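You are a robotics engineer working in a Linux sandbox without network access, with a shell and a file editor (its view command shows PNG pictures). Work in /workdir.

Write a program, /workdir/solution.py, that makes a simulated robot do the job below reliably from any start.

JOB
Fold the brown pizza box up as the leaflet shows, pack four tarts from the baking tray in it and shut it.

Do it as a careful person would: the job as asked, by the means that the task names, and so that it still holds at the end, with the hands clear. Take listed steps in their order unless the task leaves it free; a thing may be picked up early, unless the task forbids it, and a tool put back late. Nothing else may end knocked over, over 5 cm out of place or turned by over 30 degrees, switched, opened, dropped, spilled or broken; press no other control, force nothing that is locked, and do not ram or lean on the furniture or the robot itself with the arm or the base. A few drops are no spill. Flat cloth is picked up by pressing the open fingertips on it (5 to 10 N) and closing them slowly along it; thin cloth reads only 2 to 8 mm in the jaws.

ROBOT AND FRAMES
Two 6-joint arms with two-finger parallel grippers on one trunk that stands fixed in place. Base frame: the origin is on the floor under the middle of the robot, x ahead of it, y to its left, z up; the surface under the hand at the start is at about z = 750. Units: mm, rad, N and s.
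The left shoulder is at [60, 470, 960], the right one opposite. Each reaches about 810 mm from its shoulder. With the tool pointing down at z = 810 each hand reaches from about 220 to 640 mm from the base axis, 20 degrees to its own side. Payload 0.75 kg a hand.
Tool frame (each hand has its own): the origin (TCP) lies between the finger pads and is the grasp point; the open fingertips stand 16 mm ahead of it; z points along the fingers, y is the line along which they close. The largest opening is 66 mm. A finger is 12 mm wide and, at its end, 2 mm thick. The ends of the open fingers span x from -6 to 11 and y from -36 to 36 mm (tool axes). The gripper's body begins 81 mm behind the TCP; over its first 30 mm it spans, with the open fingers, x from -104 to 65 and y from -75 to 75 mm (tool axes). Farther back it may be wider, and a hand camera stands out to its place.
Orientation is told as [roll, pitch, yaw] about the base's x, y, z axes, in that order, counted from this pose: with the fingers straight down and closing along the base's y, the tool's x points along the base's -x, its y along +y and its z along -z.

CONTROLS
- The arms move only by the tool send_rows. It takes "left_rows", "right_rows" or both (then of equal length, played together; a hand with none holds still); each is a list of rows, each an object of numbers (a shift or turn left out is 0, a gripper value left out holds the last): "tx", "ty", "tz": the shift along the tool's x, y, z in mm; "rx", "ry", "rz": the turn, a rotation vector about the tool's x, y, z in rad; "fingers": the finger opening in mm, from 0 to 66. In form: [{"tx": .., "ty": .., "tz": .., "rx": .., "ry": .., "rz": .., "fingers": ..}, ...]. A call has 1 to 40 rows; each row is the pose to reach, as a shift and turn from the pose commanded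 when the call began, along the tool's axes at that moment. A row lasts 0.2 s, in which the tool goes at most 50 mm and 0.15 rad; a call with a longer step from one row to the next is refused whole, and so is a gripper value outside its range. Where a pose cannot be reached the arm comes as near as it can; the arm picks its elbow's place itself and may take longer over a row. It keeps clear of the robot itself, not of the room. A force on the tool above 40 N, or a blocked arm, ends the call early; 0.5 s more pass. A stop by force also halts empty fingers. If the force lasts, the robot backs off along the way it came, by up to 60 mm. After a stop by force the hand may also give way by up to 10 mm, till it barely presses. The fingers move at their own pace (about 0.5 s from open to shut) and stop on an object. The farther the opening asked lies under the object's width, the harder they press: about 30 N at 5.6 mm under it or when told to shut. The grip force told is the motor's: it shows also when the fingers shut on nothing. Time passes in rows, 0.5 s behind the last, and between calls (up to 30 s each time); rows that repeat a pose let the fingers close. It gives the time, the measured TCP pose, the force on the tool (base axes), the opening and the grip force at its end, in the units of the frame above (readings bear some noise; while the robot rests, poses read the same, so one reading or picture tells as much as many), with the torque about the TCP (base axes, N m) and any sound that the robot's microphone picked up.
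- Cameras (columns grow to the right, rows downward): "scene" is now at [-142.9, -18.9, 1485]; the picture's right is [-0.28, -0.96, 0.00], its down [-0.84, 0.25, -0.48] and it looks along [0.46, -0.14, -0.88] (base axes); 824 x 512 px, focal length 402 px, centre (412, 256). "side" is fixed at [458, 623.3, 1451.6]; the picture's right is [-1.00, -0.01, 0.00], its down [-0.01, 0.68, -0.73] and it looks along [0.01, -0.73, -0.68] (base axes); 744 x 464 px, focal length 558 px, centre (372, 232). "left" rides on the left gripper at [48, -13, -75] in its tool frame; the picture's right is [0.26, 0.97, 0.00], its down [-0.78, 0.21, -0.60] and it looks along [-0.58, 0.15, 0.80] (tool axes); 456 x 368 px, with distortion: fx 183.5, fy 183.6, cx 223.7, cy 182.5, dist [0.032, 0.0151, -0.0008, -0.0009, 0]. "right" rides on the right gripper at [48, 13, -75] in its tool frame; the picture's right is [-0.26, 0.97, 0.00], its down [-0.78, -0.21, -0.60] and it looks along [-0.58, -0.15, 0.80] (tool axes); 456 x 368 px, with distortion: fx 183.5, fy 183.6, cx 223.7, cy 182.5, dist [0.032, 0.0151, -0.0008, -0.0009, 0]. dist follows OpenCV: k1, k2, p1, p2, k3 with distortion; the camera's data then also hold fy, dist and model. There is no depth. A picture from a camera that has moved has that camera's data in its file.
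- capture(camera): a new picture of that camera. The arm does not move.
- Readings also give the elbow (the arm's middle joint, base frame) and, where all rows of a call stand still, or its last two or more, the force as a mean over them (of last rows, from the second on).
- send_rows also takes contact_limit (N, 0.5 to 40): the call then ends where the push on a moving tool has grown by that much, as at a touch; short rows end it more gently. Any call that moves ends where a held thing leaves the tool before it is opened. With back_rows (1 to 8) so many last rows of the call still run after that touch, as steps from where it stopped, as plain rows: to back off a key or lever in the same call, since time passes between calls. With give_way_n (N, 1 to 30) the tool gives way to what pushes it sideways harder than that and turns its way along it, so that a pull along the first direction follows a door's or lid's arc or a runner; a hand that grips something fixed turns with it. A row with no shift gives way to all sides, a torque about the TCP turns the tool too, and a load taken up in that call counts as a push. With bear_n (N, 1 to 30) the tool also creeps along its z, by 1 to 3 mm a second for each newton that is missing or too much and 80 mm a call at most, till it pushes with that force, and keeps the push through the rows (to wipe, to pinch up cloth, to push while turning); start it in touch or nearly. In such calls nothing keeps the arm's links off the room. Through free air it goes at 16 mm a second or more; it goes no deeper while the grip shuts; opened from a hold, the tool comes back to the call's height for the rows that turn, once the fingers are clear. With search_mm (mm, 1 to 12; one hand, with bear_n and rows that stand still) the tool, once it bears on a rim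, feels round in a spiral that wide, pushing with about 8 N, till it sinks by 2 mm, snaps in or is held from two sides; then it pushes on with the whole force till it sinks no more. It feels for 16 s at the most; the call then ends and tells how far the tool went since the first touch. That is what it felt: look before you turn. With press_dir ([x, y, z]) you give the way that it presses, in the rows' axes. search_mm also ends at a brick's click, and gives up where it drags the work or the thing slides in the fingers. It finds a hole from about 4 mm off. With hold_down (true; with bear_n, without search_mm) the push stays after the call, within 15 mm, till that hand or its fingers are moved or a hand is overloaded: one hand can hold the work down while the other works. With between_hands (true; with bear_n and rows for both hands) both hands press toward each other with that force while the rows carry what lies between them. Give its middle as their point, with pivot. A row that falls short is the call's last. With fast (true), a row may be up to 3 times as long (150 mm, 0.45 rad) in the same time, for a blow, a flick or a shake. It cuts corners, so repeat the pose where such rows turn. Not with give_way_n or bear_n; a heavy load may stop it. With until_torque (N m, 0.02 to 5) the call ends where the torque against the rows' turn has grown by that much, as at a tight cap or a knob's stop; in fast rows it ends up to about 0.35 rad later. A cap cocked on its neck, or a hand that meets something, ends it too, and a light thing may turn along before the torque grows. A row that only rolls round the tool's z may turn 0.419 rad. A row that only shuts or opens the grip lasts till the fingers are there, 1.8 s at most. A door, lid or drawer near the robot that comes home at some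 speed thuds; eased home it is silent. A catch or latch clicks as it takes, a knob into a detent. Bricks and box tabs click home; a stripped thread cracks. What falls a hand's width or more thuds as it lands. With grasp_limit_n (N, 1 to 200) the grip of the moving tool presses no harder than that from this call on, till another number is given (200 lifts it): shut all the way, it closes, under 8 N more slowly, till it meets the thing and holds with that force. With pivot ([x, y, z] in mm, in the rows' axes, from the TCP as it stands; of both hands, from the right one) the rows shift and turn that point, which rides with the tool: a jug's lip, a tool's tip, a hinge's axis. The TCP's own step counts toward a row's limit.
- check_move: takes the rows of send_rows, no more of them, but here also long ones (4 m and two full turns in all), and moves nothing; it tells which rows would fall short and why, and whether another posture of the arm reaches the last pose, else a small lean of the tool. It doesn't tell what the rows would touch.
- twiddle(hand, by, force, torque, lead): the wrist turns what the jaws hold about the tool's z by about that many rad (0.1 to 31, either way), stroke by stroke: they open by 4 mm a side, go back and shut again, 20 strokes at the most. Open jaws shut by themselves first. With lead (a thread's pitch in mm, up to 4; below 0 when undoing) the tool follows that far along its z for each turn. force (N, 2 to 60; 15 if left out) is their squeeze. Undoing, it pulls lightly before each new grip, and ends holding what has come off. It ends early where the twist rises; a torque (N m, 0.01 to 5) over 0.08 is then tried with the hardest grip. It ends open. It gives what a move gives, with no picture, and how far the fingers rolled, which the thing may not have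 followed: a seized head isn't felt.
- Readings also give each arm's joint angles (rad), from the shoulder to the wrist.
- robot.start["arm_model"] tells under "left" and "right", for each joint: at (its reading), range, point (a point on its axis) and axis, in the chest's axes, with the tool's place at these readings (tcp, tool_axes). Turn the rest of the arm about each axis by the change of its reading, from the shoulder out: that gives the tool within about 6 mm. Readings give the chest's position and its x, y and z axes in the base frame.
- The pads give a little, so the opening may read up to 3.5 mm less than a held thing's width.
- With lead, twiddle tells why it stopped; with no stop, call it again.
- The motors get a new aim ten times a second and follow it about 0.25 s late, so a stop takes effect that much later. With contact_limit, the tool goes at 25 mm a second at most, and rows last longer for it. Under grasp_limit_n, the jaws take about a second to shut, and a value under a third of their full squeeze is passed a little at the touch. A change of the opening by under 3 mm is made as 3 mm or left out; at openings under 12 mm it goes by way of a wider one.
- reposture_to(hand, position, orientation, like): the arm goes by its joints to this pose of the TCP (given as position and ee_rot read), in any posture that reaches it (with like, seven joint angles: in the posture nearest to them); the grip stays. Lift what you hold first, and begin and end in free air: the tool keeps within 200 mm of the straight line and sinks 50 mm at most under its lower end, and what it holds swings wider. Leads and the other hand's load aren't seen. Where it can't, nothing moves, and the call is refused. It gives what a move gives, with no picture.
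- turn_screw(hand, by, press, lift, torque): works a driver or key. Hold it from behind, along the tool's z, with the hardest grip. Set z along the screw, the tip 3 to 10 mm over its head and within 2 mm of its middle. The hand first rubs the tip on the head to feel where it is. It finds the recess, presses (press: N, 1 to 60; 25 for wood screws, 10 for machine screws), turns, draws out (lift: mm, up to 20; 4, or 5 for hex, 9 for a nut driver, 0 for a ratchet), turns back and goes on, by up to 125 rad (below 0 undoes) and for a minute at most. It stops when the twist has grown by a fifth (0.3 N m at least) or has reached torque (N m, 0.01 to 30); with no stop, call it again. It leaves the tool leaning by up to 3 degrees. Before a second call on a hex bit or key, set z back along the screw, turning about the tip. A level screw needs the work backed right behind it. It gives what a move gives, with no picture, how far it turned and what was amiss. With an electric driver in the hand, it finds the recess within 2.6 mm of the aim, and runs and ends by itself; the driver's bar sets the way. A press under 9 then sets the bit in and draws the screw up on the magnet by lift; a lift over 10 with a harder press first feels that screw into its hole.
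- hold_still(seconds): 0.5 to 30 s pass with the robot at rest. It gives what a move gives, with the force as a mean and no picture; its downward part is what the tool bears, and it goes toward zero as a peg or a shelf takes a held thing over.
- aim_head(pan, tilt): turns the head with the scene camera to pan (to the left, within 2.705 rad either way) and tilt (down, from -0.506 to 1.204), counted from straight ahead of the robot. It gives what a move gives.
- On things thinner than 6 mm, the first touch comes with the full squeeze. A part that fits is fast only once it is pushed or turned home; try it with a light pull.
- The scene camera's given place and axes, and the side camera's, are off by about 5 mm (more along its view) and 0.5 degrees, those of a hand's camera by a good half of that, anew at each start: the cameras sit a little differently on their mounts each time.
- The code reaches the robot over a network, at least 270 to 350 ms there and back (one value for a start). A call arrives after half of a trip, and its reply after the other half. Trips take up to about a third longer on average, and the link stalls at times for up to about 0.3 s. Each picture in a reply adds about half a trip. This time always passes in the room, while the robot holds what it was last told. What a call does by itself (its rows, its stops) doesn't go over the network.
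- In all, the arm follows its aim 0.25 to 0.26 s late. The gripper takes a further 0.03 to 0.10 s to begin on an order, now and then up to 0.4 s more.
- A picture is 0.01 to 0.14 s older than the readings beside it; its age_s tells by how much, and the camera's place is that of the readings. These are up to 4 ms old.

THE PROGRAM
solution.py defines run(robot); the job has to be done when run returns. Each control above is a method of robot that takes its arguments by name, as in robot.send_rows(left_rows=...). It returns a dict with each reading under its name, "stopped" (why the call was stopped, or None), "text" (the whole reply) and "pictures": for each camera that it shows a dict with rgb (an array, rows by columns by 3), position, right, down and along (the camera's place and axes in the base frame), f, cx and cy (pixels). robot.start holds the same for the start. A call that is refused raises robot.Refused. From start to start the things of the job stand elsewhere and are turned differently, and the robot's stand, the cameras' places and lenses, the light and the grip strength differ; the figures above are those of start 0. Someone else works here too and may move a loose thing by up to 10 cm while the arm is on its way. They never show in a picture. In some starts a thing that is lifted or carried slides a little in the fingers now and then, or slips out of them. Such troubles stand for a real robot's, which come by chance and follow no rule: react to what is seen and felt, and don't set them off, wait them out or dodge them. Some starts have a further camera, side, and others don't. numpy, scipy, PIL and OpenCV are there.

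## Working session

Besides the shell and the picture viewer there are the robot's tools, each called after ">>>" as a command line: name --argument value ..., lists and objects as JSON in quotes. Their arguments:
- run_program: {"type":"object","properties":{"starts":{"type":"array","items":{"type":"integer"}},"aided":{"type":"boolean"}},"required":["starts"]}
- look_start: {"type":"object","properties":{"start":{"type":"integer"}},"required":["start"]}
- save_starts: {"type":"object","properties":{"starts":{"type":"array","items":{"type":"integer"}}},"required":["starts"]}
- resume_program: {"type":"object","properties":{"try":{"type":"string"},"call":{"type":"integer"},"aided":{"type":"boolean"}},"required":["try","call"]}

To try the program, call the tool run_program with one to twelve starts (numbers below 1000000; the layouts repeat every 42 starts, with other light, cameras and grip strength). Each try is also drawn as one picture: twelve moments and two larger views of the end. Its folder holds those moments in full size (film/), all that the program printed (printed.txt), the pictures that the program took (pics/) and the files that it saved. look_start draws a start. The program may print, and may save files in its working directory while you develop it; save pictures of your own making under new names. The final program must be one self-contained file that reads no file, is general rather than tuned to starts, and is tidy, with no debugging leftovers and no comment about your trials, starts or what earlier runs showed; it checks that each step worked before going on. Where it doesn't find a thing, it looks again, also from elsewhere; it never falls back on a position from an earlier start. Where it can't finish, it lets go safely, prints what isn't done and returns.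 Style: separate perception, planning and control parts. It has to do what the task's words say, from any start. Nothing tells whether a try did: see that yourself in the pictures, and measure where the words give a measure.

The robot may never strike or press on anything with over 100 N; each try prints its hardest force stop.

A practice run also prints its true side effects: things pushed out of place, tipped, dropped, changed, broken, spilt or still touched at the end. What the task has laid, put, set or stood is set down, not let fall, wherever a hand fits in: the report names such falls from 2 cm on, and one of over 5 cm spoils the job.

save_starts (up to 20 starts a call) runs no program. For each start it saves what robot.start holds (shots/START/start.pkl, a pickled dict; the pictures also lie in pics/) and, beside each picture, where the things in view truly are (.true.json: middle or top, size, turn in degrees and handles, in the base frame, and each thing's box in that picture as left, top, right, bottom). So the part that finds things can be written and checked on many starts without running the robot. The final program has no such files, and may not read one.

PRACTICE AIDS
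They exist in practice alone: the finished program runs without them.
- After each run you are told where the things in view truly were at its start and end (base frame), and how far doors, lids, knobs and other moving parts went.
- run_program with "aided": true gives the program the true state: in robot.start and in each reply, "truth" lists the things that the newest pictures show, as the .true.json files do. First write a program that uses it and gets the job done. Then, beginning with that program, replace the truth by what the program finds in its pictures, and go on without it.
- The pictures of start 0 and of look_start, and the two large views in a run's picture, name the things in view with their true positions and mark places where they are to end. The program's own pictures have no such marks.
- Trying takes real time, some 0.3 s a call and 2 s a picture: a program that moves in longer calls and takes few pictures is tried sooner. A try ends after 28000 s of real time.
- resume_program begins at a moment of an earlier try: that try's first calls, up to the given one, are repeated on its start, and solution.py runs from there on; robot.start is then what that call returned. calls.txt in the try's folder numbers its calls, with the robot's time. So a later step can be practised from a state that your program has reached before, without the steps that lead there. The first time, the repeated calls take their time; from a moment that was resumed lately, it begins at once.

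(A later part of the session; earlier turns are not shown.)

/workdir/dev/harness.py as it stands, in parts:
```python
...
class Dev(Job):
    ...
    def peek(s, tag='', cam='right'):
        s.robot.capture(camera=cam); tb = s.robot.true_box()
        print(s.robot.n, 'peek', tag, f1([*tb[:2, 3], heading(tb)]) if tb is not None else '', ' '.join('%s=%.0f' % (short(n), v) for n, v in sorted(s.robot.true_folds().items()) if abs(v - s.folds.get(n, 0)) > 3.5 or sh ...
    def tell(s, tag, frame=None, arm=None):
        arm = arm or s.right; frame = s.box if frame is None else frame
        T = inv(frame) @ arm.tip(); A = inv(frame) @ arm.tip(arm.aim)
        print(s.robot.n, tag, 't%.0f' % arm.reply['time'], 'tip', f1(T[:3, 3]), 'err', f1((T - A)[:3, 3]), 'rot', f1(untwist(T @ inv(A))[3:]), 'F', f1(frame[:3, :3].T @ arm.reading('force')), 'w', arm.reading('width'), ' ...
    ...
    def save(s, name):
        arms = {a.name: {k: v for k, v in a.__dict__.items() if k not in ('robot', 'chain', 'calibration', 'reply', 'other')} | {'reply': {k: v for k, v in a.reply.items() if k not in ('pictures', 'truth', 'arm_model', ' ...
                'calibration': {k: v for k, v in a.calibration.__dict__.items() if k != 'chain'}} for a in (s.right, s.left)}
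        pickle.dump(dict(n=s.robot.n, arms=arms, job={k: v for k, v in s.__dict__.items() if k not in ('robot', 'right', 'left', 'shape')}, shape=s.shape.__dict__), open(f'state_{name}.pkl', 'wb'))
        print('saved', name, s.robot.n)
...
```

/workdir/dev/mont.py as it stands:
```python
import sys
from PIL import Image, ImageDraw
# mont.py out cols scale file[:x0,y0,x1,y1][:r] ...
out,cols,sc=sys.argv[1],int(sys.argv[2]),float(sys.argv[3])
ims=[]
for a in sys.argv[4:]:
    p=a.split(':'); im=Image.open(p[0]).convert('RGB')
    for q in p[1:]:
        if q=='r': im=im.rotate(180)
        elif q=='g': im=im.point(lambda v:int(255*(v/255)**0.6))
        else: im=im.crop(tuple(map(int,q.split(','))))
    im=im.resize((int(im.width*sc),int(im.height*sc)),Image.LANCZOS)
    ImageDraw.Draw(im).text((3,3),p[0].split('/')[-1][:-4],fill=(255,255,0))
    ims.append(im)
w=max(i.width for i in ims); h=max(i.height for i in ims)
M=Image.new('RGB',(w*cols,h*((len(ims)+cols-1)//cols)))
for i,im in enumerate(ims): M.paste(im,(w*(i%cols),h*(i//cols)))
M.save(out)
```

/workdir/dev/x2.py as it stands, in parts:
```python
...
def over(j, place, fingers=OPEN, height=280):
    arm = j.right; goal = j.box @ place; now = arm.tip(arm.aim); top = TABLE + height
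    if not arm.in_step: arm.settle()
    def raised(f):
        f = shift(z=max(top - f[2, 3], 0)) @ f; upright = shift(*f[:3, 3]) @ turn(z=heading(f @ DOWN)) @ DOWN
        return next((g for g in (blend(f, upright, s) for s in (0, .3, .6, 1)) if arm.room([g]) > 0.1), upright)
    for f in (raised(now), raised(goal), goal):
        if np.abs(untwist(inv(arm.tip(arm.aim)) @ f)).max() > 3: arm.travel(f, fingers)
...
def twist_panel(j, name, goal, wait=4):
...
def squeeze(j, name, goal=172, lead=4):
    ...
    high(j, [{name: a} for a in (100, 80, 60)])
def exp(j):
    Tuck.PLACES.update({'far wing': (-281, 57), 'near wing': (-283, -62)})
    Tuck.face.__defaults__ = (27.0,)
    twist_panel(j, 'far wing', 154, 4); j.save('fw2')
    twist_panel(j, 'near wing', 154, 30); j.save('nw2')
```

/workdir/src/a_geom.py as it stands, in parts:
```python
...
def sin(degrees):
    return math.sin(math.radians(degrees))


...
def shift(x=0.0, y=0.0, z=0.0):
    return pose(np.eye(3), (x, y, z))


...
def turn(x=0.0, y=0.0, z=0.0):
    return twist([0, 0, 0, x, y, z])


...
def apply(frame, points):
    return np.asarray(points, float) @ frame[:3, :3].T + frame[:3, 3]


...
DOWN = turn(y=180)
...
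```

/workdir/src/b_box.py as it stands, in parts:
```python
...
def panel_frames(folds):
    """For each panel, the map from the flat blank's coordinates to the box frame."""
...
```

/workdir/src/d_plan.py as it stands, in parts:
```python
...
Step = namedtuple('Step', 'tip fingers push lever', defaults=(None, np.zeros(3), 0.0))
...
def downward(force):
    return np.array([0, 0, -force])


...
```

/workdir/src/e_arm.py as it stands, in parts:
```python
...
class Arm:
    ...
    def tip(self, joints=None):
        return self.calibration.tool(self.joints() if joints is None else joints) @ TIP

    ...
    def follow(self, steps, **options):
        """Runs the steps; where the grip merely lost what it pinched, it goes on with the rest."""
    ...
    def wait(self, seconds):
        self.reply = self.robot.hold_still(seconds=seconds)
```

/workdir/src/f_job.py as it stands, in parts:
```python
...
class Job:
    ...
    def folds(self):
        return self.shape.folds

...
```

```bash
cd /workdir && cat src/f_job.py dev/harness.py dev/o.sh dev/build.py
```

```text
# ==========================================================================
# Control: the job
# ==========================================================================

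BEAR, NIP = 16.0, 13.0


class Job:
    HOVER = 70.0

    def __init__(self, robot):
        self.robot = robot
        self.right, self.left = Arm(robot, 'right'), Arm(robot, 'left')
        self.right.other, self.left.other = self.left, self.right
        self.box = None
        self.shape = Shape()

    @property
    def folds(self):
        return self.shape.folds

    # ---- keeping track of the box ----

    def find_box(self):
        view = View(self.robot.start['pictures']['scene'])
        self.box, score = search_box(view, view.frame, shift(420, -240, TABLE), self.folds, 200, 49)
        if score < 0.45:
            raise Failure('the box was not found')

    def match(self, arm, view, box, guesses, spread, spread_turn):
        """The best fit of the box to a hand's picture, starting from this frame; None if it is poor."""
        calibration = arm.calibration
        if spread:
            calibration.expect_box(box, spread, spread_turn)
        seen_at, doubt = calibration.predict(arm.joints())
        fits = [fit_box(view, seen_at, inv(calibration.mount), doubt, self.shape.guessing(guess))
                for guess in guesses]
        fit = max(filter(None, fits), key=lambda f: (f.matched - 4 * f.missed) / (f.matched + f.missed + 20), default=None)
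        return fit if fit and fit.matched >= max(25, 1.3 * fit.missed) else None

    def look(self, guesses=({},), spread=8.0, spread_turn=3.0, arm=None):
        """Measures the box from where the hand is, trying each guess of the changed folds."""
        arm = arm or self.right
        for attempt in range(2):
            view = arm.picture()
            camera = arm.calibration.tool(arm.joints()) @ arm.calibration.mount
            fit = self.match(arm, view, self.box, guesses, spread, spread_turn)
            if fit is None:
                found, _ = search_box(view, camera, self.level_box(), {**self.folds, **guesses[-1]}, 126, 35)
                fit = self.match(arm, view, found, guesses, 10, 4)
            if fit:
                break
            if attempt:
                raise Failure('the box is not where it was expected')
            arm.travel(self.level_box() @ shift(z=50) @ OVERVIEW, OPEN)
        arm.calibration.update(arm.joints(), fit)
        self.box = arm.calibration.tool(arm.joints()) @ arm.calibration.mount @ fit.seen_at
        self.shape = fit.shape
        return fit

    def level_box(self):
        return shift(*self.box[:3, 3]) @ turn(z=heading(self.box))

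    def hover(self, place, guesses=({},), **spreads):
        """Goes to a tip frame given in the box frame and looks, again if the box has moved."""
        for _ in range(3):
            self.right.travel(self.box @ place, OPEN)
            fit = self.look(guesses, **spreads)
            guesses, spreads = ({},), {}
            off = untwist(inv(self.box @ place) @ self.right.tip())
            if np.linalg.norm(off[:3]) < 40 and np.linalg.norm(off[3:]) < 12:
                break
        return fit

    def overview(self, guesses=({},), place=OVERVIEW):
        self.hover(place, guesses, spread=15, spread_turn=5)

    def survey(self):
        """Views of the blank at rest from several sides, which calibrate the arm."""
        views = [shift(0, -130, 140) @ turn(z=90), shift(-130, -150, 110) @ turn(x=30),
                 shift(-30, -40, 140) @ turn(z=-70) @ turn(x=30), shift(-70, -60, 90) @ turn(z=90) @ turn(x=35)]
        spread = 20
        for place in views:
            if self.right.posture(self.box @ place @ DOWN) is not None:
                self.right.travel(self.box @ place @ DOWN, OPEN)
                self.look(spread=spread)
                spread = 0

    # ---- moving the box ----

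    def drag(self, way):
        """Slides the flat blank with both fingertips pressed on its floor."""
        grip = shift(-30, -20, CARD) @ turn(z=90) @ DOWN
        self.hover(shift(z=self.HOVER) @ grip)
        start = self.level_box()
        steps = [Step(start @ shift(z=rise) @ grip) for rise in (40, 15, 5)]
        count = int(np.linalg.norm(way) / 12) + 1
        for share in [0, 0] + list(np.arange(1, count + 1) / count) + [1, 1]:
            steps.append(Step(shift(*way * share) @ start @ grip, OPEN, downward(9)))
        steps += [Step(shift(*way, rise) @ start @ grip) for rise in (5, 30, 70, 110, 110)]
        self.right.follow(steps)
        self.box = shift(*way * 0.85) @ start
        self.overview()

    def carry(self, goal):
        """Slides and turns the box by its raised near side."""
        self.hover(shift(z=self.HOVER) @ face_grip('near side', 85))
        start = self.level_box()
        grip = face_grip('near side', 85)
        self.right.follow([Step(start @ shift(z=rise) @ grip, OPEN) for rise in (40, 15, 0, 0)] +
                          [Step(start @ grip, 0.0)], grasp_limit_n=200)
        if not 0.0 < self.right.reading('width') < 8:
            print('   grip?', self.right.reading('width'))
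        angle = heading(inv(start) @ goal)
        count = int(max(np.linalg.norm((goal - start)[:2, 3]) / 15, abs(angle) / 4)) + 1
        for share in np.arange(1, count + 1) / count:
            self.box = shift(*(goal - start)[:2, 3] * share) @ start @ turn(z=angle * share)
            steps = [] if share * count < 1.5 else steps
            steps.append(Step(self.box @ grip))
        steps += [Step(self.box @ grip), Step(self.box @ grip, 30.0)]
        self.right.follow(steps + [Step(self.box @ shift(z=rise) @ grip, OPEN) for rise in (5, 30, 70, 70)])
        self.overview([{'near side': self.folds['near side']}])

    # ---- folding ----

    def bear(self, plan, roll):
        """Settles the press straight down and, on a flat flap, rolls till both fingertips bear; returns the roll."""
        arm, rising, level = self.right, False, plan.angle >= 10
        push = (self.box @ plan.crease)[:3, :3] @ (0, -1.5, -BEAR)
        for _ in range(12):
            force, lever = arm.load()
            inward = -plan.sign * lever / (OPEN / 2)
            if force > 6 and not level:
                level = inward > -0.3 and (rising or inward < 0.6)
                rising = inward <= -0.3
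                roll += 0 if level else 0.6 if rising else -1.2
            if not arm.correct_push(push, 3.5) and level:
                break
            arm.follow(placed(self.box, [plan.step(roll, OPEN)]))
        return roll

    def pinch(self, plan, goal):
        """One stroke that folds a flap farther."""
        arm, roll = self.right, -3.0 if plan.angle < 10 else -0.5
        arm.follow(placed(self.box, plan.near(roll)))
        arm.true_up()
        arm.follow(placed(self.box, plan.land(roll)), grasp_limit_n=NIP)
        roll = self.bear(plan, roll); self.tips(plan, 'bear %.1f' % roll)
        if plan.angle < 40:
            arm.grip([OPEN - 4, plan.nip()])
            self.tips(plan, 'nip %.1f' % roll)
            plan.anchor(inv(self.box) @ arm.tip(), arm.reading('width'))
        arm.follow(placed(self.box, plan.fold(roll, goal)), bear_n=BEAR)
        self.tips(plan, 'swept %.0f' % plan.reached); self.peek()
        if plan.reached >= goal:
            arm.wait(6)
        arm.follow(placed(self.box, plan.release()))

    def angle(self, flap):
        return max(sum(self.folds.get(name, 0.0) for name in flap.hinges), 0.0)

    def plan_pinch(self, flap, angle):
        plans = [Pinch(flap.crease, flap.length, flipped, angle) for flipped in (False, True)]
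        return max(plans, key=lambda plan: min(self.right.room([self.box @ tip for tip in plan.rolls()]), 0.2))

    def crease(self, name):
        """Folds a flap that lies on the table till it rests at its least angle or more."""
        flap, guesses = FLAPS[name], ({},)
        count, corner = len(flap.hinges), 6.0 * (name == 'front wall')

        def plan():
            return self.plan_pinch(flap, self.angle(flap) + corner)

        for _ in range(6):
            if self.angle(flap) >= flap.least:
                return
            self.hover(plan().above(self.HOVER + 3 * corner), guesses)
            stroke, before = plan(), self.angle(flap) / count
            self.pinch(stroke, flap.goal)
            guesses = [dict.fromkeys(flap.hinges, rest)
                       for rest in np.linspace(before, rest_after(stroke.reached / count) + 4, 4)]
            if corner:
                guesses = [{**guess, 'top': self.folds['top'] - 4, 'inner': self.folds['inner'] - 4} for guess in guesses]
            if stroke.angle > 4:
                self.overview(guesses, LID_VIEW if PANELS[flap.hinges[0]].parent == 'lid' else OVERVIEW)
                guesses = ({},)
        raise Failure(f'the {name} does not stay up')

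    def twist_ear(self, name, goal):
        """Takes an ear by its faces, twists it past its place, and lets go where it comes to rest."""
        def grip(angle, rise=0.0):
            return shift(z=rise) @ self.box @ ear_grip(name, {**self.folds, name: angle})

        arm, start, rest = self.right, self.folds.get(name, 0.0), rest_after(goal)
        arm.travel(grip(start, 45), 44.0)
        arm.follow([Step(grip(start, rise)) for rise in (20, 5, 0, 0)] + [Step(grip(start), 0.0)], grasp_limit_n=20)
        self.tell('gripped'); self.peek()
        arm.follow([Step(grip(angle)) for angle in np.linspace(start, goal, 20)[1:]])
        self.tell('twisted'); self.peek()
        arm.wait(4)
        arm.follow([Step(grip(angle)) for angle in np.linspace(goal, rest, 8)[1:]] + [Step(grip(rest), 24.0)] * 2
                   + [Step(grip(rest, rise), OPEN if rise > 20 else None) for rise in (10, 30, 55)])
        self.peek()
        self.overview([{name: angle} for angle in np.linspace(start, rest + 5, 4)])

    def hold_down(self):
        """Pins the box's floor to the table with the right hand's shut fingertips."""
        def spot(rise):
            return self.box @ shift(0, -45, CARD + rise) @ turn(x=15) @ turn(z=90) @ DOWN

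        arm = self.right
        arm.travel(spot(80), 0.0)
        arm.follow([Step(spot(rise)) for rise in (40, 18, 9, 7)])
        arm.true_up()
        arm.follow([Step(spot(rise)) for rise in (4, 1)] + [Step(spot(0), None, downward(press)) for press in (5, 10, PRESS)])
        for _ in range(4):
            if not arm.correct_push(downward(BEAR), 4):
                break
            arm.follow([Step(spot(0), None, downward(PRESS))])
        return [Step(spot(rise)) for rise in (2, 10, 40, 80)]

    def roll_over(self):
        arm, names = self.left, 'front top inner ffe nfe ns fs'
        spread = 15
        for place in (shift(0, 150, 140) @ turn(x=-20) @ turn(z=-90), shift(-70, 90, 130) @ turn(x=-25),
                      shift(-30, 110, 110) @ turn(x=-35) @ turn(z=-50)):
            arm.travel(self.box @ place @ DOWN, OPEN)
            self.look(spread=spread, arm=arm)
            spread = 0
        plan = RollOver(self.folds)
        arm.travel(self.box @ plan.approach()[0].tip, OPEN)
        self.look(spread=0, arm=arm)
        self.hover(shift(0, -45, 100) @ turn(z=90) @ DOWN)
        right_box = self.box
        let_go = self.hold_down()
        self.tell('held'); self.save('held')
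        self.turn_over()
        self.right.follow(let_go)
        self.peek(names); self.save('hooked')
        self.box = right_box
        self.take_over()

    def turn_over(self):
        arm, names = self.left, 'front top inner ffe nfe ns fs'
        self.look(arm=arm)
        plan = RollOver(self.folds)
        arm.follow(placed(self.box, plan.approach()))
        arm.true_up()
        steps = placed(self.box, plan.raise_wall())
        arm.follow(steps)
        self.tell('raised', arm=arm); self.peek(names)
        arm.hold_to(steps[-1])
        self.tell('raised', arm=arm); self.peek(names)
        self.save('upright')
        arm.follow(placed(self.box, plan.turn_over()))
        self.tell('turn', arm=arm); self.peek(names)
        self.save('turned')
        arm.follow(plan.hook(arm.tip()))
        self.tell('hook', arm=arm); self.peek(names)

    def take_over(self):
        arm, names = self.right, 'front top inner ffe nfe ns fs'
        arm.travel(self.box @ wall_grip(54, 95, 7), 54.0)
        self.tell('above'); self.peek(names); self.peek(names, 'scene')
        print(self.robot.check_move(right_rows=[{'tz': 25.0}, {'tz': 45.0}, {'tz': 67.0}, {'tz': 75.0, 'ty': 15.0}])['text'])
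        arm.follow([Step(self.box @ wall_grip(54, height, 7)) for height in (70, 50, 35, 28, 28)])
        arm.true_up()
        self.tell('astride'); self.peek(names); self.peek(names, 'scene'); self.save('astride')
        arm.follow([Step(self.box @ wall_grip(width, 28, gap), width) for width, gap in ((54, 7), (46, 4), (38, 2), (30, 1), (22, 0), (16, 0))]
                   + [Step(self.box @ wall_grip(10, 28), 0.0)] * 2, grasp_limit_n=12)
        self.tell('pinched'); self.peek(names)
        self.left.follow(RollOver(self.folds).release(self.left.tip(self.left.aim)))
        self.tell('alone'); self.peek(names); self.save('pinched')
        for height, force in ((28, 10), (26, 16), (23, 22), (20, 25)):
            arm.follow([Step(self.box @ wall_grip(10, height), None, downward(force))] * 3)
            self.tell('press'); self.peek(names)
        self.save('pressed')
        arm.follow([Step(self.box @ wall_grip(10, 20))] * 2 + [Step(self.box @ wall_grip(10, 20), 30.0)] * 2)
        self.tell('open'); self.peek(names)
import pickle, base64, time, builtins, traceback
_out = open('out.txt', 'w') if not globals().get('DRY') else None
def print(*a):
    builtins.print(*a, file=_out, flush=True)
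NAMES = {'right side': 'near side', 'left side': 'far side', 'right front ear': 'near front ear', 'left front ear': 'far front ear',
         'right back ear': 'near back ear', 'left back ear': 'far back ear', 'front wall': 'front', 'wall top': 'top', 'inner wall': 'inner',
         'back wall': 'back', 'lid': 'lid', 'lid flap': 'flap', 'right lid wing': 'near wing', 'left lid wing': 'far wing'}
def f1(v): return '[' + ' '.join('%.1f' % x for x in np.ravel(v)) + ']'
def short(n): return ''.join(w[0] for w in n.split()) if ' ' in n else n
class Spy:
    def __init__(s, robot, n):
        s.robot, s.n, s.start, s.truth, s.log, s.Refused = robot, n, robot.start, robot.start.get('truth', []), [], robot.Refused
    def __getattr__(s, name):
        f = getattr(s.robot, name)
        def call(**k):
            r = f(**k); s.n += 1
            if r.get('truth') and r.get('pictures'): s.truth = r['truth']
            s.last = r
            for line in r['text'].split('\n'):
                if line.strip() and not line.startswith(('time', 'left_', 'right_', 'chest', 'head', 'stopped in', 'left joints', 'right joints', 'stops so far')) and name not in ('capture', 'check_move') and line[:25] not in SEEN:
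                    print('   TEXT', s.n, line[:230])
                    if not any(w in line for w in ('heard', 'short')): SEEN.add(line[:25])
            return r
        return call
    def true_folds(s):
        return {NAMES.get(t['name'][16:], t['name']): t['now'] for t in s.truth if 'now' in t}
    def true_box(s):
        b = [t for t in s.truth if t['name'] == 'brown pizza box']
        return shift(b[0]['centre'][0], b[0]['centre'][1], 750) @ turn(z=b[0]['yaw'] - 180) if b else None
LOOKS, MOVES, SEEN = [], [], set()
class Dev(Job):
    def look(s, *a, **k):
        arm = k.get('arm') or s.right
        before = dict(box=s.box, folds=dict(s.folds), shape=dict(s.shape.__dict__), cal=pickle.dumps(arm.calibration.__dict__ | {'chain': None}), a=a, k={x: y for x, y in k.items() if x != 'arm'}, joints=arm.joints(), arm=arm.name)
        t = time.time()
        try:
            fit = Job.look(s, *a, **k)
        finally:
            LOOKS.append(dict(before, n=s.robot.n, pic=s.robot.last['pictures'].get(arm.name), truth=s.robot.true_folds(), tbox=s.robot.true_box(), after=(s.box, dict(s.folds))))
        tf = s.robot.true_folds(); tb = s.robot.true_box()
        names = [n for n in PANELS if abs(s.folds.get(n, 0) - tf.get(n, s.folds.get(n, 0))) > 4.5 or abs(s.folds.get(n, 0) - before['folds'].get(n, 0)) > 2.5]
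        print(s.robot.n, 'look %d/%d' % (fit.matched, fit.missed), 'box', f1([*s.box[:3, 3], heading(s.box)]), 'T' + f1([*tb[:2, 3], heading(tb)]) if tb is not None else '',
              ' '.join('%s=%.0f(%s)' % (short(n), s.folds.get(n, 0), '%.0f' % tf[n] if n in tf else '?') for n in names))
        if CHEAT:
            for n in tf:
                if abs(tf[n] - s.folds.get(n, 0)) > 6: s.shape = s.shape.guessing({n: tf[n]}, 3.0)
        return fit
    def peek(s, tag='', cam='right'):
        s.robot.capture(camera=cam); tb = s.robot.true_box()
        print(s.robot.n, 'peek', tag, f1([*tb[:2, 3], heading(tb)]) if tb is not None else '', ' '.join('%s=%.0f' % (short(n), v) for n, v in sorted(s.robot.true_folds().items()) if abs(v - s.folds.get(n, 0)) > 3.5 or short(n) in tag.split()))
    def tell(s, tag, frame=None, arm=None):
        arm = arm or s.right; frame = s.box if frame is None else frame
        T = inv(frame) @ arm.tip(); A = inv(frame) @ arm.tip(arm.aim)
        print(s.robot.n, tag, 't%.0f' % arm.reply['time'], 'tip', f1(T[:3, 3]), 'err', f1((T - A)[:3, 3]), 'rot', f1(untwist(T @ inv(A))[3:]), 'F', f1(frame[:3, :3].T @ arm.reading('force')), 'w', arm.reading('width'), 'g', arm.reading('grasp_force'))
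    def tips(s, p, tag):
        R = s.right; C = s.box @ p.crease; T = inv(C) @ R.tip(); w = R.reading('width')
        a, b = apply(T, [(0, -p.sign * w / 2, 0), (0, p.sign * w / 2, 0)])
        print(s.robot.n, tag, 'inner', f1(a[1:]), '/%.0f' % p.inset, 'outer', f1(b[1:]), 'w', w, 'g', R.reading('grasp_force'), 'F', f1(C[:3, :3].T @ R.reading('force')))
    def save(s, name):
        arms = {a.name: {k: v for k, v in a.__dict__.items() if k not in ('robot', 'chain', 'calibration', 'reply', 'other')} | {'reply': {k: v for k, v in a.reply.items() if k not in ('pictures', 'truth', 'arm_model', 'text')}, 'chain': a.chain.__dict__,
                'calibration': {k: v for k, v in a.calibration.__dict__.items() if k != 'chain'}} for a in (s.right, s.left)}
        pickle.dump(dict(n=s.robot.n, arms=arms, job={k: v for k, v in s.__dict__.items() if k not in ('robot', 'right', 'left', 'shape')}, shape=s.shape.__dict__), open(f'state_{name}.pkl', 'wb'))
        print('saved', name, s.robot.n)
CHEAT = True
_send = Arm.send
def send(s, rows, options):
    out = _send(s, rows, options)
    MOVES.append(dict(n=s.robot.n, arm=s.name, sent=s.sent, joints=s.joints(), aim=s.aim, way=s.way, ok=s.in_step, left=len(out), force=s.reading('force'), torque=s.reading('ft_torque')))
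    return out
Arm.send = send
def run(robot):
    if STATE:
        st = pickle.loads(base64.b64decode(STATE)); spy = Spy(robot, st['n'])
        job = Dev.__new__(Dev); job.__dict__.update(st['job']); job.robot = spy
        job.shape = Shape(**st['shape']) if 'shape' in st else Shape().guessing(job.__dict__.pop('folds'), 3.0)
        for name, d in st['arms'].items():
            a = Arm.__new__(Arm); a.__dict__.update(d); a.robot = spy
            a.chain = Chain.__new__(Chain); a.chain.__dict__.update(d['chain'])
            a.calibration = Calibration.__new__(Calibration); a.calibration.__dict__.update(d['calibration'], chain=a.chain)
            setattr(job, name, a); a.__dict__.setdefault('in_step', False)
        job.right.other, job.left.other = job.left, job.right
    else:
        job = Dev(Spy(robot, 0))
    t = time.time()
    try:
        exp(job)
    except Failure as e:
        print('FAILURE', e, ' < '.join('%s:%d' % (f.name, f.lineno) for f in traceback.extract_tb(e.__traceback__)[::-1])); builtins.print('FAILURE', e)
    except Exception as e:
        print(traceback.format_exc()); builtins.print('CRASH', e)
    finally:
        job.save('end'); pickle.dump(dict(looks=LOOKS, moves=MOVES), open('log.pkl', 'wb')); print('real %.0f s' % (time.time() - t))
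#!/bin/bash
# o.sh run [from-pattern [lines]]: a run's log, shortened
sed -n "/${2:-.}/,\$p" /workdir/runs/$1*/out.txt | sed -e 's/ tilt \[[^]]*\]//' -e 's/ true \[\([^]]*\)\]/ T[\1]/' -e 's/\.0\b//g' | head -${3:-400}
"""build.py [exp.py [run checkpoint]]: joins src into solution.py, with an experiment and a saved state if given."""
import sys, glob, base64, pickle, py_compile, time
parts = sorted(glob.glob('/workdir/src/*.py'))
text = ''.join(open(p).read() for p in parts)
if len(sys.argv) > 1:
    state = 'None'
    if len(sys.argv) > 2:
        d = glob.glob(f'/workdir/runs/{sys.argv[2]}*')[0]
        blob = open(f'{d}/state_{sys.argv[3]}.pkl', 'rb').read()
        state = repr(base64.b64encode(blob)); print('resume', d.split('/')[-1], 'call', pickle.loads(blob)['n'])
    text += f'\nSTATE = {state}\n' + open('/workdir/dev/harness.py').read() + open(sys.argv[1]).read()
open('/workdir/solution.py', 'w').write(text)
py_compile.compile('/workdir/solution.py', doraise=True); print(time.strftime('%H:%M'))
```

>>> resume_program --try "043_start0" --call 498 --aided true

```text
start 0: the program ran to its end; ended at 1118 s after 40 calls; force stops 0; side effects: tart box right side is still touched; picture: runs/045_start0/film.png
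truly, at the start (base frame, mm): brown pizza box middle [438.0, -149.0, 751.0], turned 156.0 degrees; tart middle [501.0, 224.0, 764.0], turned 87.0 degrees; brown pizza box inside top [438.0, -150.0, 753.0], turned 156.0 degrees; tart middle [564.0, 124.0, 764.0], turned 37.0 degrees; tart middle [583.0, 206.0, 764.0], turned 137.0 degrees; tart middle [482.0, 143.0, 764.0], turned -13.0 degrees; baking tray middle [532.0, 174.0, 754.0], turned -13.0 degrees; brown pizza box right front ear middle [385.0, 3.0, 751.0], turned to -0.0 degrees (shut 90.0, open 0.0); brown pizza box right side middle [337.0, -104.0, 751.0], turned to 0.0 degrees (shut 90.0, open 0.0); red towel middle [416.0, 440.0, 771.0], its own corners [[446.0, 491.0, 751.0], [460.0, 377.0, 751.0], [414.0, 402.0, 787.0], [389.0, 546.0, 751.0]], 27% lying open; brown pizza box right back ear middle [291.0, -209.0, 751.0], turned to 0.0 degrees (shut 90.0, open 0.0); brown pizza box inner wall middle [508.0, 7.0, 751.0], turned to 0.0 degrees (shut 90.0, open 0.0); brown pizza box wall top middle [497.0, -18.0, 751.0], turned to -0.0 degrees (shut 90.0, open 0.0); brown pizza box front wall middle [486.0, -43.0, 751.0], turned to -0.0 degrees (shut 90.0, open 0.0); brown pizza box back wall middle [391.0, -255.0, 751.0], turned to -0.0 degrees (shut 90.0, open 0.0); brown pizza box right lid wing middle [253.0, -317.0, 751.0], turned to 0.0 degrees (shut 90.0, open 0.0)
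truly, at the end (base frame, mm): brown pizza box middle [383.0, -205.0, 751.0], turned 179.0 degrees; tart middle [501.0, 224.0, 764.0], turned 87.0 degrees; brown pizza box inside top [383.0, -207.0, 753.0], turned 179.0 degrees; tart middle [564.0, 124.0, 764.0], turned 37.0 degrees; tart middle [583.0, 206.0, 764.0], turned 137.0 degrees; tart middle [482.0, 143.0, 764.0], turned -13.0 degrees; brown pizza box right side middle [296.0, -204.0, 776.0], turned to 90.2 degrees (shut 90.0, open 0.0); brown pizza box lid flap middle [381.0, -378.0, 972.0], turned to -1.3 degrees (shut 90.0, open 0.0); brown pizza box inner wall middle [384.0, -120.0, 777.0], turned to 102.8 degrees (shut 90.0, open 0.0); brown pizza box wall top middle [384.0, -117.0, 800.0], turned to 76.1 degrees (shut 90.0, open 0.0); brown pizza box front wall middle [384.0, -113.0, 776.0], turned to 89.6 degrees (shut 90.0, open 0.0); brown pizza box right back ear middle [322.0, -294.0, 775.0], turned to 86.7 degrees (shut 90.0, open 0.0); brown pizza box back wall middle [381.0, -314.0, 769.0], turned to 44.7 degrees (shut 90.0, open 0.0); brown pizza box lid middle [381.0, -352.0, 869.0], turned to 31.2 degrees (shut 90.0, open 0.0); brown pizza box left side middle [470.0, -206.0, 776.0], turned to 88.5 degrees (shut 90.0, open 0.0); brown pizza box left lid wing middle [463.0, -335.0, 877.0], turned to 89.0 degrees (shut 90.0, open 0.0)
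truly, parts that move: brown pizza box right front ear turns from 90 (shut) to 0 (open) degrees: -0 at the start, -0 to -0 on the way, -0 at the end; brown pizza box right side turns from 90 (shut) to 0 (open) degrees: 0 at the start, 0 to 90.6 on the way, 90.2 at the end; brown pizza box right back ear turns from 90 (shut) to 0 (open) degrees: 0 at the start, 0 to 87.2 on the way, 86.7 at the end; brown pizza box inner wall turns from 90 (shut) to 0 (open) degrees: 0 at the start, 0 to 102.8 on the way, 102.8 at the end; brown pizza box wall top turns from 90 (shut) to 0 (open) degrees: -0 at the start, -0 to 76.2 on the way, 76.1 at the end; brown pizza box front wall turns from 90 (shut) to 0 (open) degrees: -0 at the start, -0 to 89.6 on the way, 89.6 at the end; brown pizza box back wall turns from 90 (shut) to 0 (open) degrees: -0 at the start, -0 to 46.4 on the way, 44.7 at the end; brown pizza box right lid wing turns from 90 (shut) to 0 (open) degrees: 0 at the start, 0 to 149.6 on the way, 89.5 at the end
```

```bash
cd /workdir && dev/o.sh 045; ls runs/045_start0/pics | head -50
```

```text
501 look 135/14 box [387.7 -213.4 750.9 -1.4] T[379 -207 -1] 
503 gripped t1026 tip [89.2 -114.9 183.1] err [-1.4 0.1 2.1] rot [0.2 -0.5 -0.3] F [2.4 2.3 -0.1] w 2.1 g 18.4
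504 peek back lid flap fw nw [379 -207 -1] back=46 fw=72 flap=-1 lid=38
505 twisted 137 t1030 tip [60.4 -123.2 182.2] err [-1.7 -0.9 2] rot [0.4 -0.4 -0.8] F [3.9 3.3 0.5] w 2.1 g 18.5
506 peek back lid flap fw nw [379 -207 -1] fw=136 flap=-1 lid=39 nw=78
507 twisted 146 t1032 tip [57.8 -126.4 181.4] err [-1.9 -1.1 1.6] rot [0.3 -0.4 -0.6] F [3.8 0.9 0.5] w 2.1 g 18.9
508 peek back lid flap fw nw [379 -207 -1] fw=144 flap=-2 lid=39 nw=78
509 twisted 154 t1034 tip [56.4 -130.7 181.1] err [-1.4 -2.1 1.8] rot [0.9 -0.3 -1.8] F [3 1.9 1.1] w 2.1 g 19.3
510 peek back lid flap fw nw [379 -206 -1] fw=150 flap=-10 lid=38 nw=78
512 peek back lid flap fw nw [379 -206 -1] fw=150 flap=-10 lid=38 nw=78
514 peek back lid flap fw nw [379 -206 -1] back=43 fw=89 flap=-1 lid=38
517 look 117/11 box [388.7 -215.3 750.6 -0.9] T[379 -206 -1] back=48(43) lid=33(38) fw=90(?)
518 peek back lid flap fw nw [379 -206 -1] back=43 flap=-1 lid=38 nw=78
saved fw2 518
521 look 283/22 box [387.9 -215.8 750.1 -0.9] T[379 -206 -1] lid=33(38)
523 gripped t1064 tip [-86.3 -123.1 181.5] err [0.4 -1.2 -1.1] rot [-0.2 0.3 -0.2] F [1.1 0.2 1.1] w 2.1 g 18.5
524 peek back lid flap fw nw [379 -206 -1] back=43 flap=-1 lid=38 nw=80
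525 twisted 139 t1068 tip [-63.2 -128.5 182.2] err [-1.7 2.3 1.1] rot [0.6 0.5 0.9] F [-2.9 0.2 -1.6] w 2.1 g 18.6
526 peek back lid flap fw nw [381 -205 0] back=46 fw=89 flap=-1 lid=34 nw=136
527 twisted 147 t1070 tip [-60.7 -131.6 182] err [-1.3 1.9 1.4] rot [0.6 0.5 1.1] F [-3.2 -0.9 -0.7] w 2.1 g 19.2
528 peek back lid flap fw nw [382 -205 0] back=46 fw=89 flap=-5 lid=34 nw=143
529 twisted 154 t1072 tip [-58.7 -135.1 181] err [-1 1.4 0.9] rot [0.6 0.6 1.7] F [-3.8 -0.5 -0.4] w 2.4 g 18.6
530 peek back lid flap fw nw [382 -205 0] back=46 fw=89 flap=-11 lid=34 nw=149
532 peek back lid flap fw nw [383 -204 0] back=46 fw=89 flap=-11 lid=33 nw=150
534 peek back lid flap fw nw [383 -205 -1] back=45 flap=-1 lid=31 nw=90
537 look 94/37 box [391 -214.4 750.3 -1] T[383 -205 -1] nw=97(?)
538 peek back lid flap fw nw [383 -205 -1] back=45 fw=89 flap=-1 lid=31
saved nw2 538
saved end 538
real 108 s
565_right.json
565_right.png
568_right.json
568_right.png
571_right.json
571_right.png
573_right.json
573_right.png
575_right.json
575_right.png
577_right.json
577_right.png
579_right.json
579_right.png
581_right.json
581_right.png
584_right.json
584_right.png
585_right.json
585_right.png
588_right.json
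588_right.png
591_right.json
591_right.png
594_right.json
594_right.png
596_right.json
596_right.png
598_right.json
598_right.png
600_right.json
600_right.png
602_right.json
602_right.png
605_right.json
605_right.png
606_right.json
606_right.png
```

```bash
cd /workdir && python3 - <<'E'
import re
s=open('dev/x2.py').read()
s=s[:s.index('def exp(j):')]
s+='''def exp(j):
    twist_panel(j, 'flap', 135, 3); j.save('fl1')
    squeeze(j, 'flap'); j.peek(N, 'scene'); j.peek(N, 'left'); j.save('fl2')
'''
open('dev/x2.py','w').write(s)
E
python3 dev/build.py dev/x2.py 045 nw2 && python3 dev/dry.py 0 | tail -5
```

```text
resume 045_start0 call 538
22:01
sim time 57.90000000000008
```

>>> resume_program --try "045_start0" --call 538 --aided true

```text
start 0: the program ran to its end; ended at 1195 s after 42 calls; force stops 0; side effects: tart box right side is still touched; picture: runs/046_start0/film.png
truly, at the start (base frame, mm): brown pizza box middle [438.0, -149.0, 751.0], turned 156.0 degrees; tart middle [501.0, 224.0, 764.0], turned 87.0 degrees; brown pizza box inside top [438.0, -150.0, 753.0], turned 156.0 degrees; tart middle [564.0, 124.0, 764.0], turned 37.0 degrees; tart middle [583.0, 206.0, 764.0], turned 137.0 degrees; tart middle [482.0, 143.0, 764.0], turned -13.0 degrees; baking tray middle [532.0, 174.0, 754.0], turned -13.0 degrees; brown pizza box right front ear middle [385.0, 3.0, 751.0], turned to -0.0 degrees (shut 90.0, open 0.0); brown pizza box right side middle [337.0, -104.0, 751.0], turned to 0.0 degrees (shut 90.0, open 0.0); red towel middle [416.0, 440.0, 771.0], its own corners [[446.0, 491.0, 751.0], [460.0, 377.0, 751.0], [414.0, 402.0, 787.0], [389.0, 546.0, 751.0]], 27% lying open; brown pizza box right back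 ear middle [291.0, -209.0, 751.0], turned to 0.0 degrees (shut 90.0, open 0.0); brown pizza box inner wall middle [508.0, 7.0, 751.0], turned to 0.0 degrees (shut 90.0, open 0.0); brown pizza box wall top middle [497.0, -18.0, 751.0], turned to -0.0 degrees (shut 90.0, open 0.0); brown pizza box front wall middle [486.0, -43.0, 751.0], turned to -0.0 degrees (shut 90.0, open 0.0); brown pizza box back wall middle [391.0, -255.0, 751.0], turned to -0.0 degrees (shut 90.0, open 0.0); brown pizza box right lid wing middle [253.0, -317.0, 751.0], turned to 0.0 degrees (shut 90.0, open 0.0)
truly, at the end (base frame, mm): brown pizza box middle [382.0, -205.0, 751.0], turned 179.0 degrees; tart middle [501.0, 224.0, 764.0], turned 87.0 degrees; brown pizza box inside top [382.0, -207.0, 753.0], turned 179.0 degrees; tart middle [564.0, 124.0, 764.0], turned 37.0 degrees; tart middle [583.0, 206.0, 764.0], turned 137.0 degrees; tart middle [482.0, 143.0, 764.0], turned -13.0 degrees; brown pizza box right side middle [295.0, -204.0, 776.0], turned to 89.6 degrees (shut 90.0, open 0.0); brown pizza box inner wall middle [383.0, -120.0, 777.0], turned to 102.9 degrees (shut 90.0, open 0.0); brown pizza box wall top middle [383.0, -116.0, 800.0], turned to 76.0 degrees (shut 90.0, open 0.0); brown pizza box front wall middle [383.0, -113.0, 776.0], turned to 89.6 degrees (shut 90.0, open 0.0); brown pizza box lid flap middle [380.0, -384.0, 939.0], turned to 103.9 degrees (shut 90.0, open 0.0); brown pizza box right back ear middle [321.0, -295.0, 776.0], turned to 84.2 degrees (shut 90.0, open 0.0); brown pizza box left side middle [469.0, -206.0, 776.0], turned to 88.5 degrees (shut 90.0, open 0.0); brown pizza box back wall middle [381.0, -317.0, 764.0], turned to 31.0 degrees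 (shut 90.0, open 0.0); brown pizza box lid middle [380.0, -371.0, 856.0], turned to 36.5 degrees (shut 90.0, open 0.0); brown pizza box left lid wing middle [463.0, -356.0, 866.0], turned to 89.0 degrees (shut 90.0, open 0.0)
truly, parts that move: brown pizza box right front ear turns from 90 (shut) to 0 (open) degrees: -0 at the start, -0 to -0 on the way, -0 at the end; brown pizza box right side turns from 90 (shut) to 0 (open) degrees: 0 at the start, 0 to 90.6 on the way, 89.6 at the end; brown pizza box right back ear turns from 90 (shut) to 0 (open) degrees: 0 at the start, 0 to 87.2 on the way, 84.2 at the end; brown pizza box inner wall turns from 90 (shut) to 0 (open) degrees: 0 at the start, 0 to 102.9 on the way, 102.9 at the end; brown pizza box wall top turns from 90 (shut) to 0 (open) degrees: -0 at the start, -0 to 76.2 on the way, 76 at the end; brown pizza box front wall turns from 90 (shut) to 0 (open) degrees: -0 at the start, -0 to 89.6 on the way, 89.6 at the end; brown pizza box back wall turns from 90 (shut) to 0 (open) degrees: -0 at the start, -0 to 46.4 on the way, 31 at the end; brown pizza box right lid wing turns from 90 (shut) to 0 (open) degrees: 0 at the start, 0 to 149.6 on the way, 89.5 at the end
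```

```bash
cd /workdir && dev/o.sh 046; cat dev/pk.py
```

```text
540 look 178/26 box [389.6 -212.8 750.9 -0.9] T[383 -205 -1] nw=96(90)
542 gripped t1128 tip [-0.4 -174.4 226] err [-0.4 -0.9 -1] rot [-0 0.3 -0.1] F [-0.4 -0.7 0.3] w 2.1 g 18.9
543 peek back lid flap fw nw [383 -205 -1] ffe=90 fw=89 flap=0 lid=32 nw=90
544 twisted 108 t1132 tip [-1.1 -215.7 171.5] err [-1.1 1.6 -1.2] rot [0.7 -0.2 0.1] F [0.2 0.8 0.5] w 2.1 g 18.7
545 peek back lid flap fw nw [382 -205 -1] fw=89 flap=102 lid=30 nw=90
546 twisted 122 t1134 tip [-1.5 -222.7 159.9] err [-1.5 1 -1.5] rot [0.6 -0.2 0.2] F [-0.7 -0.1 0.7] w 2.1 g 18.5
547 peek back lid flap fw nw [382 -206 -1] back=22 fw=89 flap=116 lid=28 nw=90
548 twisted 135 t1136 tip [-1.2 -229.5 148.4] err [-1.2 1 -1] rot [0.8 -0.2 0.2] F [-1.4 -0.3 -0] w 2.1 g 18.6
549 peek back lid flap fw nw [382 -205 -1] back=21 fw=89 flap=129 lid=26 nw=90
551 peek back lid flap fw nw [382 -205 -1] back=21 fw=89 flap=129 lid=26 nw=90
553 peek back lid flap fw nw [382 -206 -1] back=37 fw=89 flap=75 lid=35 nw=90
556 look 142/15 box [390.4 -215 750 -1.3] T[382 -206 -1] back=43(37) lid=30(35) flap=50(75)
557 peek back lid flap fw nw [382 -206 -1] back=37 fw=89 flap=75 lid=35
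saved fl1 557
560 look 148/26 box [389.9 -212.7 750.6 -1.2] T[382 -206 -1] back=41(37) lid=30(35)
562 astride t1164 tip [0.6 -164.8 191.4] err [0.7 0.4 1.5] rot [-0.1 -0.1 0] F [0.5 -0.9 0.2] w 56.1 g 0
563 peek back lid flap fw nw [382 -206 -1] back=37 fw=89 flap=75 lid=35 nw=90
   STOP stopped in row 6 (right hand): the held thing left the tool; the commanded pose is now the [1.3, -0.6, 1.2]
   resync None [-0.9, -0.7, -0.2] [-2.3 -2.6 -7.1]
   STOP stopped in row 1 (right hand): the held thing left the tool; the commanded pose is now the [-0.3, -0.9, 0.4]
   resync None [-0.5, -0.8, -1.2] [-2.3 -2.7 -6.9]
570 squeezed t1176 tip [1 -174.5 170] err [1 -2.7 2.3] rot [-0.3 -0.4 0] F [0.6 -0.4 -0.1] w 4.2 g 26.8
571 peek back lid flap fw nw [382 -205 -1] ffe=90 fw=89 flap=172 lid=46 nw=90
573 peek back lid flap fw nw [382 -205 0] ffe=90 fw=89 flap=172 lid=45 nw=90
577 look 146/15 box [391.5 -214.5 750 -1.1] T[382 -205 -1] back=39(31) lid=30(36) flap=82(104)
578 peek back lid flap fw nw [382 -205 -1] back=31 fw=89 flap=104 lid=36
579 peek back lid flap fw nw [382 -205 -1] back=31 fw=89 flap=104 lid=36
580 peek back lid flap fw nw [382 -205 -1] back=31 fw=89 flap=104 lid=36
saved fl2 580
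saved end 580
real 76 s
"""pk.py RUN n1 n2 ...: montage of the pictures taken at those calls."""
import sys, glob, os, re, subprocess
d = glob.glob(f'/workdir/runs/{sys.argv[1]}*')[0]
calls = [l.split() for l in open(d + '/calls.txt') if l[:1].isdigit()]
caps = [int(c[0]) for c in calls if c[-1] == 'capture']
pics = sorted(p for p in glob.glob(d + '/pics/*.png') if not os.path.basename(p).startswith('000'))
m = dict(zip(caps[::-1], pics[::-1]))
files = [m[int(a)] + ':g' for a in sys.argv[2:]]
subprocess.run(['python3', '/workdir/dev/mont.py', '/workdir/v/m.png', '3' if len(files) != 4 else '2', '1.0'] + files)
```

View /workdir/runs/046_start0/film.png

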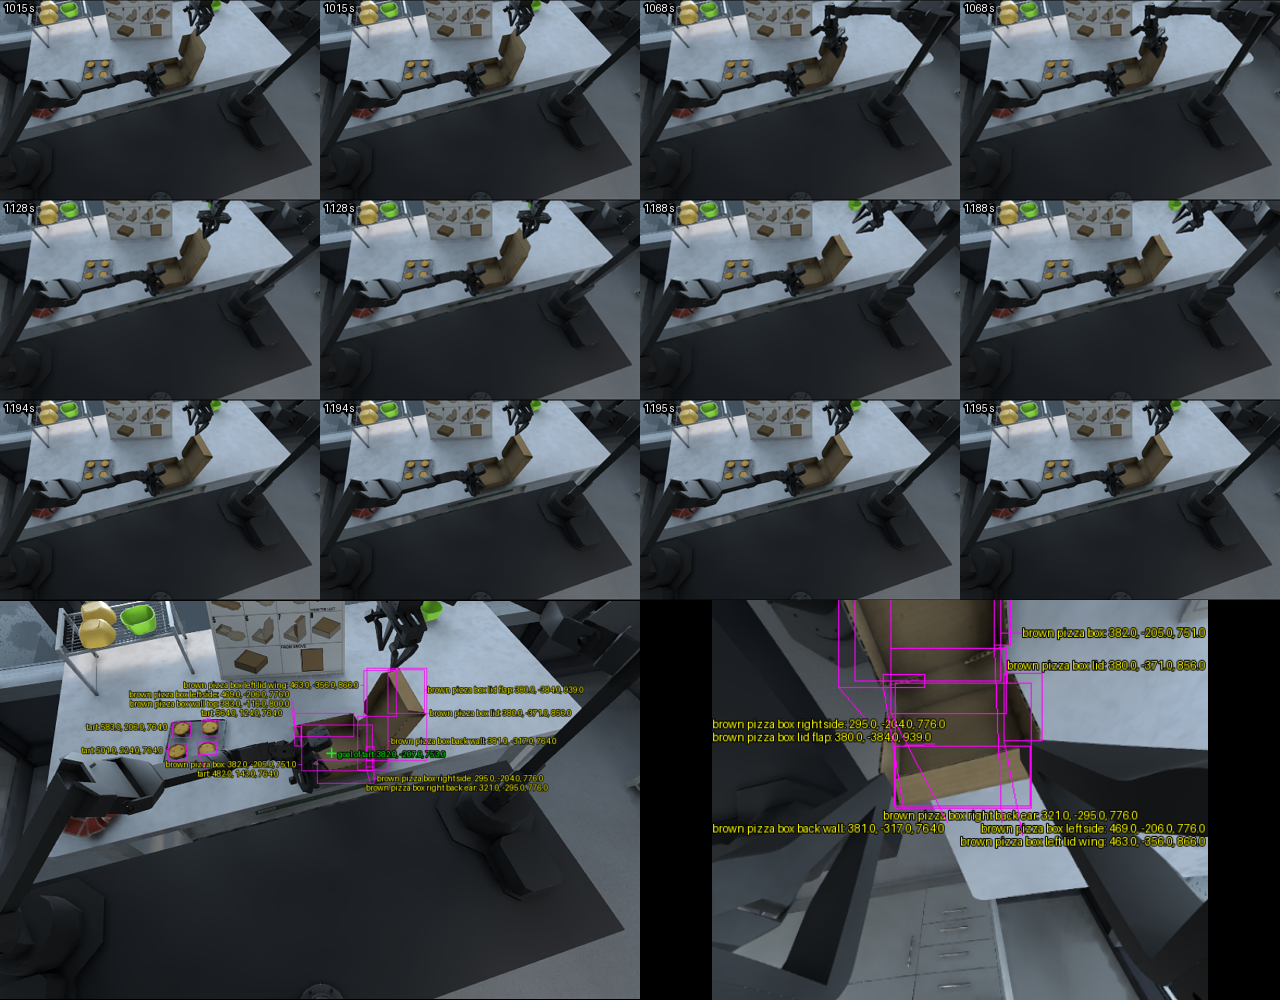

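```bash
cd /workdir && python3 - <<'E'
s=open('dev/x2.py').read()
s=s[:s.index('def exp(j):')]
s+='''def on_lid(back, lid, r, gap=0.0, lean=0.0):
    p = apply(panel_frames({'back': back, 'lid': lid})['lid'], (0, -139.5 - r, 0))
    return shift(*p) @ shift(0, -gap - 5 * sin(back + lid)) @ turn(x=lean) @ turn(z=-90) @ DOWN
def exp(j):
    arm = j.right; b0, l0 = j.folds['back'], j.folds['lid']
    over(j, shift(z=70) @ on_lid(b0, l0, 145, 40))
    arm.follow([Step(j.box @ shift(z=z) @ on_lid(b0, l0, 145, g)) for z, g in ((35, 40), (0, 40), (0, 20))])
    way = np.array([(b0, l0, 145, 20), (48, 46, 145, 0), (64, 52, 140, 0), (82, 58, 135, 0), (90, 68, 135, 0), (90, 90, 135, 0)])
    def leg(i, a=0, b=1, n=6, push=0): return [Step(j.box @ on_lid(*(way[i] + s * (way[i + 1] - way[i]))), None, downward(push)) for s in np.linspace(a, b, n + 1)[1:]]
    for i in (0, 1):
        arm.follow(leg(i)); j.tell('leg %d' % i); j.peek(N, 'scene')
    j.save('half')
    L = j.left; t = L.tip(L.aim)
    L.follow([Step(t, 30.0)] * 2 + [Step(t @ shift(z=-d), 30.0) for d in (10, 25, 50, 90, 130)]); j.peek(N, 'left')
    for i, a, b in ((2, 0, .5), (2, .5, 1), (3, 0, .5), (3, .5, 1), (4, 0, .33), (4, .33, .66), (4, .66, 1)):
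        arm.follow(leg(i, a, b, 4, 1)); j.tell('leg %d %.1f' % (i, b)); j.peek(N + ' ns fs', 'left')
    j.save('down')
    arm.follow(leg(4, 1, 1, 2, 5)); j.tell('pressed'); j.peek(N, 'left'); arm.wait(5); j.peek(N, 'scene')
    j.save('pressed')
    for z in (10, 30, 60, 120):
        arm.follow([Step(j.box @ shift(z=z) @ on_lid(*way[-1]))] * 2); j.peek(N, 'left')
    arm.wait(10); j.peek(N, 'scene')
'''
open('dev/x2.py','w').write(s)
E
python3 dev/build.py dev/x2.py 046 fl2 && python3 dev/dry.py 0 | tail -5
```

```text
resume 046_start0 call 580
22:08
sim time 51.599999999999966
```

>>> resume_program --try "046_start0" --call 580 --aided true

```text
start 0: the program ran to its end; ended at 1251 s after 37 calls; force stops 0; side effects: tart box lid is still touched; picture: runs/047_start0/film.png
truly, at the start (base frame, mm): brown pizza box middle [438.0, -149.0, 751.0], turned 156.0 degrees; tart middle [501.0, 224.0, 764.0], turned 87.0 degrees; brown pizza box inside top [438.0, -150.0, 753.0], turned 156.0 degrees; tart middle [564.0, 124.0, 764.0], turned 37.0 degrees; tart middle [583.0, 206.0, 764.0], turned 137.0 degrees; tart middle [482.0, 143.0, 764.0], turned -13.0 degrees; baking tray middle [532.0, 174.0, 754.0], turned -13.0 degrees; brown pizza box right front ear middle [385.0, 3.0, 751.0], turned to -0.0 degrees (shut 90.0, open 0.0); brown pizza box right side middle [337.0, -104.0, 751.0], turned to 0.0 degrees (shut 90.0, open 0.0); red towel middle [416.0, 440.0, 771.0], its own corners [[446.0, 491.0, 751.0], [460.0, 377.0, 751.0], [414.0, 402.0, 787.0], [389.0, 546.0, 751.0]], 27% lying open; brown pizza box right back ear middle [291.0, -209.0, 751.0], turned to 0.0 degrees (shut 90.0, open 0.0); brown pizza box inner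 wall middle [508.0, 7.0, 751.0], turned to 0.0 degrees (shut 90.0, open 0.0); brown pizza box wall top middle [497.0, -18.0, 751.0], turned to -0.0 degrees (shut 90.0, open 0.0); brown pizza box front wall middle [486.0, -43.0, 751.0], turned to -0.0 degrees (shut 90.0, open 0.0); brown pizza box back wall middle [391.0, -255.0, 751.0], turned to -0.0 degrees (shut 90.0, open 0.0); brown pizza box right lid wing middle [253.0, -317.0, 751.0], turned to 0.0 degrees (shut 90.0, open 0.0)
truly, at the end (base frame, mm): brown pizza box middle [386.0, -29.0, 751.0], turned 179.0 degrees; tart middle [501.0, 224.0, 764.0], turned 87.0 degrees; brown pizza box inside top [386.0, -31.0, 753.0], turned 179.0 degrees; tart middle [564.0, 124.0, 764.0], turned 37.0 degrees; tart middle [583.0, 206.0, 764.0], turned 137.0 degrees; tart middle [482.0, 143.0, 764.0], turned -13.0 degrees; brown pizza box lid flap middle [384.0, -137.0, 939.0], turned to 103.8 degrees (shut 90.0, open 0.0); brown pizza box right lid wing middle [301.0, -139.0, 861.0], turned to 89.5 degrees (shut 90.0, open 0.0); brown pizza box lid middle [383.0, -160.0, 859.0], turned to 67.4 degrees (shut 90.0, open 0.0); brown pizza box left lid wing middle [466.0, -143.0, 861.0], turned to 89.1 degrees (shut 90.0, open 0.0); brown pizza box right side middle [299.0, -28.0, 776.0], turned to 89.5 degrees (shut 90.0, open 0.0); brown pizza box right back ear middle [324.0, -119.0, 776.0], turned to 83.5 degrees (shut 90.0, open 0.0); brown pizza box back wall middle [384.0, -143.0, 762.0], turned to 25.4 degrees (shut 90.0, open 0.0); brown pizza box wall top middle [388.0, 59.0, 800.0], turned to 75.9 degrees (shut 90.0, open 0.0); brown pizza box left back ear middle [444.0, -121.0, 776.0], turned to 85.1 degrees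 (shut 90.0, open 0.0); brown pizza box inner wall middle [387.0, 55.0, 777.0], turned to 103.0 degrees (shut 90.0, open 0.0)
truly, parts that move: brown pizza box right front ear turns from 90 (shut) to 0 (open) degrees: -0 at the start, -0 to -0 on the way, -0 at the end; brown pizza box right side turns from 90 (shut) to 0 (open) degrees: 0 at the start, 0 to 90.2 on the way, 89.5 at the end; brown pizza box right back ear turns from 90 (shut) to 0 (open) degrees: 0 at the start, 0 to 114.5 on the way, 83.5 at the end; brown pizza box inner wall turns from 90 (shut) to 0 (open) degrees: 0 at the start, 0 to 103 on the way, 103 at the end; brown pizza box wall top turns from 90 (shut) to 0 (open) degrees: -0 at the start, -0 to 76.1 on the way, 75.9 at the end; brown pizza box front wall turns from 90 (shut) to 0 (open) degrees: -0 at the start, -0 to 89.6 on the way, 89.6 at the end; brown pizza box back wall turns from 90 (shut) to 0 (open) degrees: -0 at the start, -0.2 to 61.3 on the way, 25.4 at the end; brown pizza box right lid wing turns from 90 (shut) to 0 (open) degrees: 0 at the start, 0 to 92.6 on the way, 89.5 at the end
```

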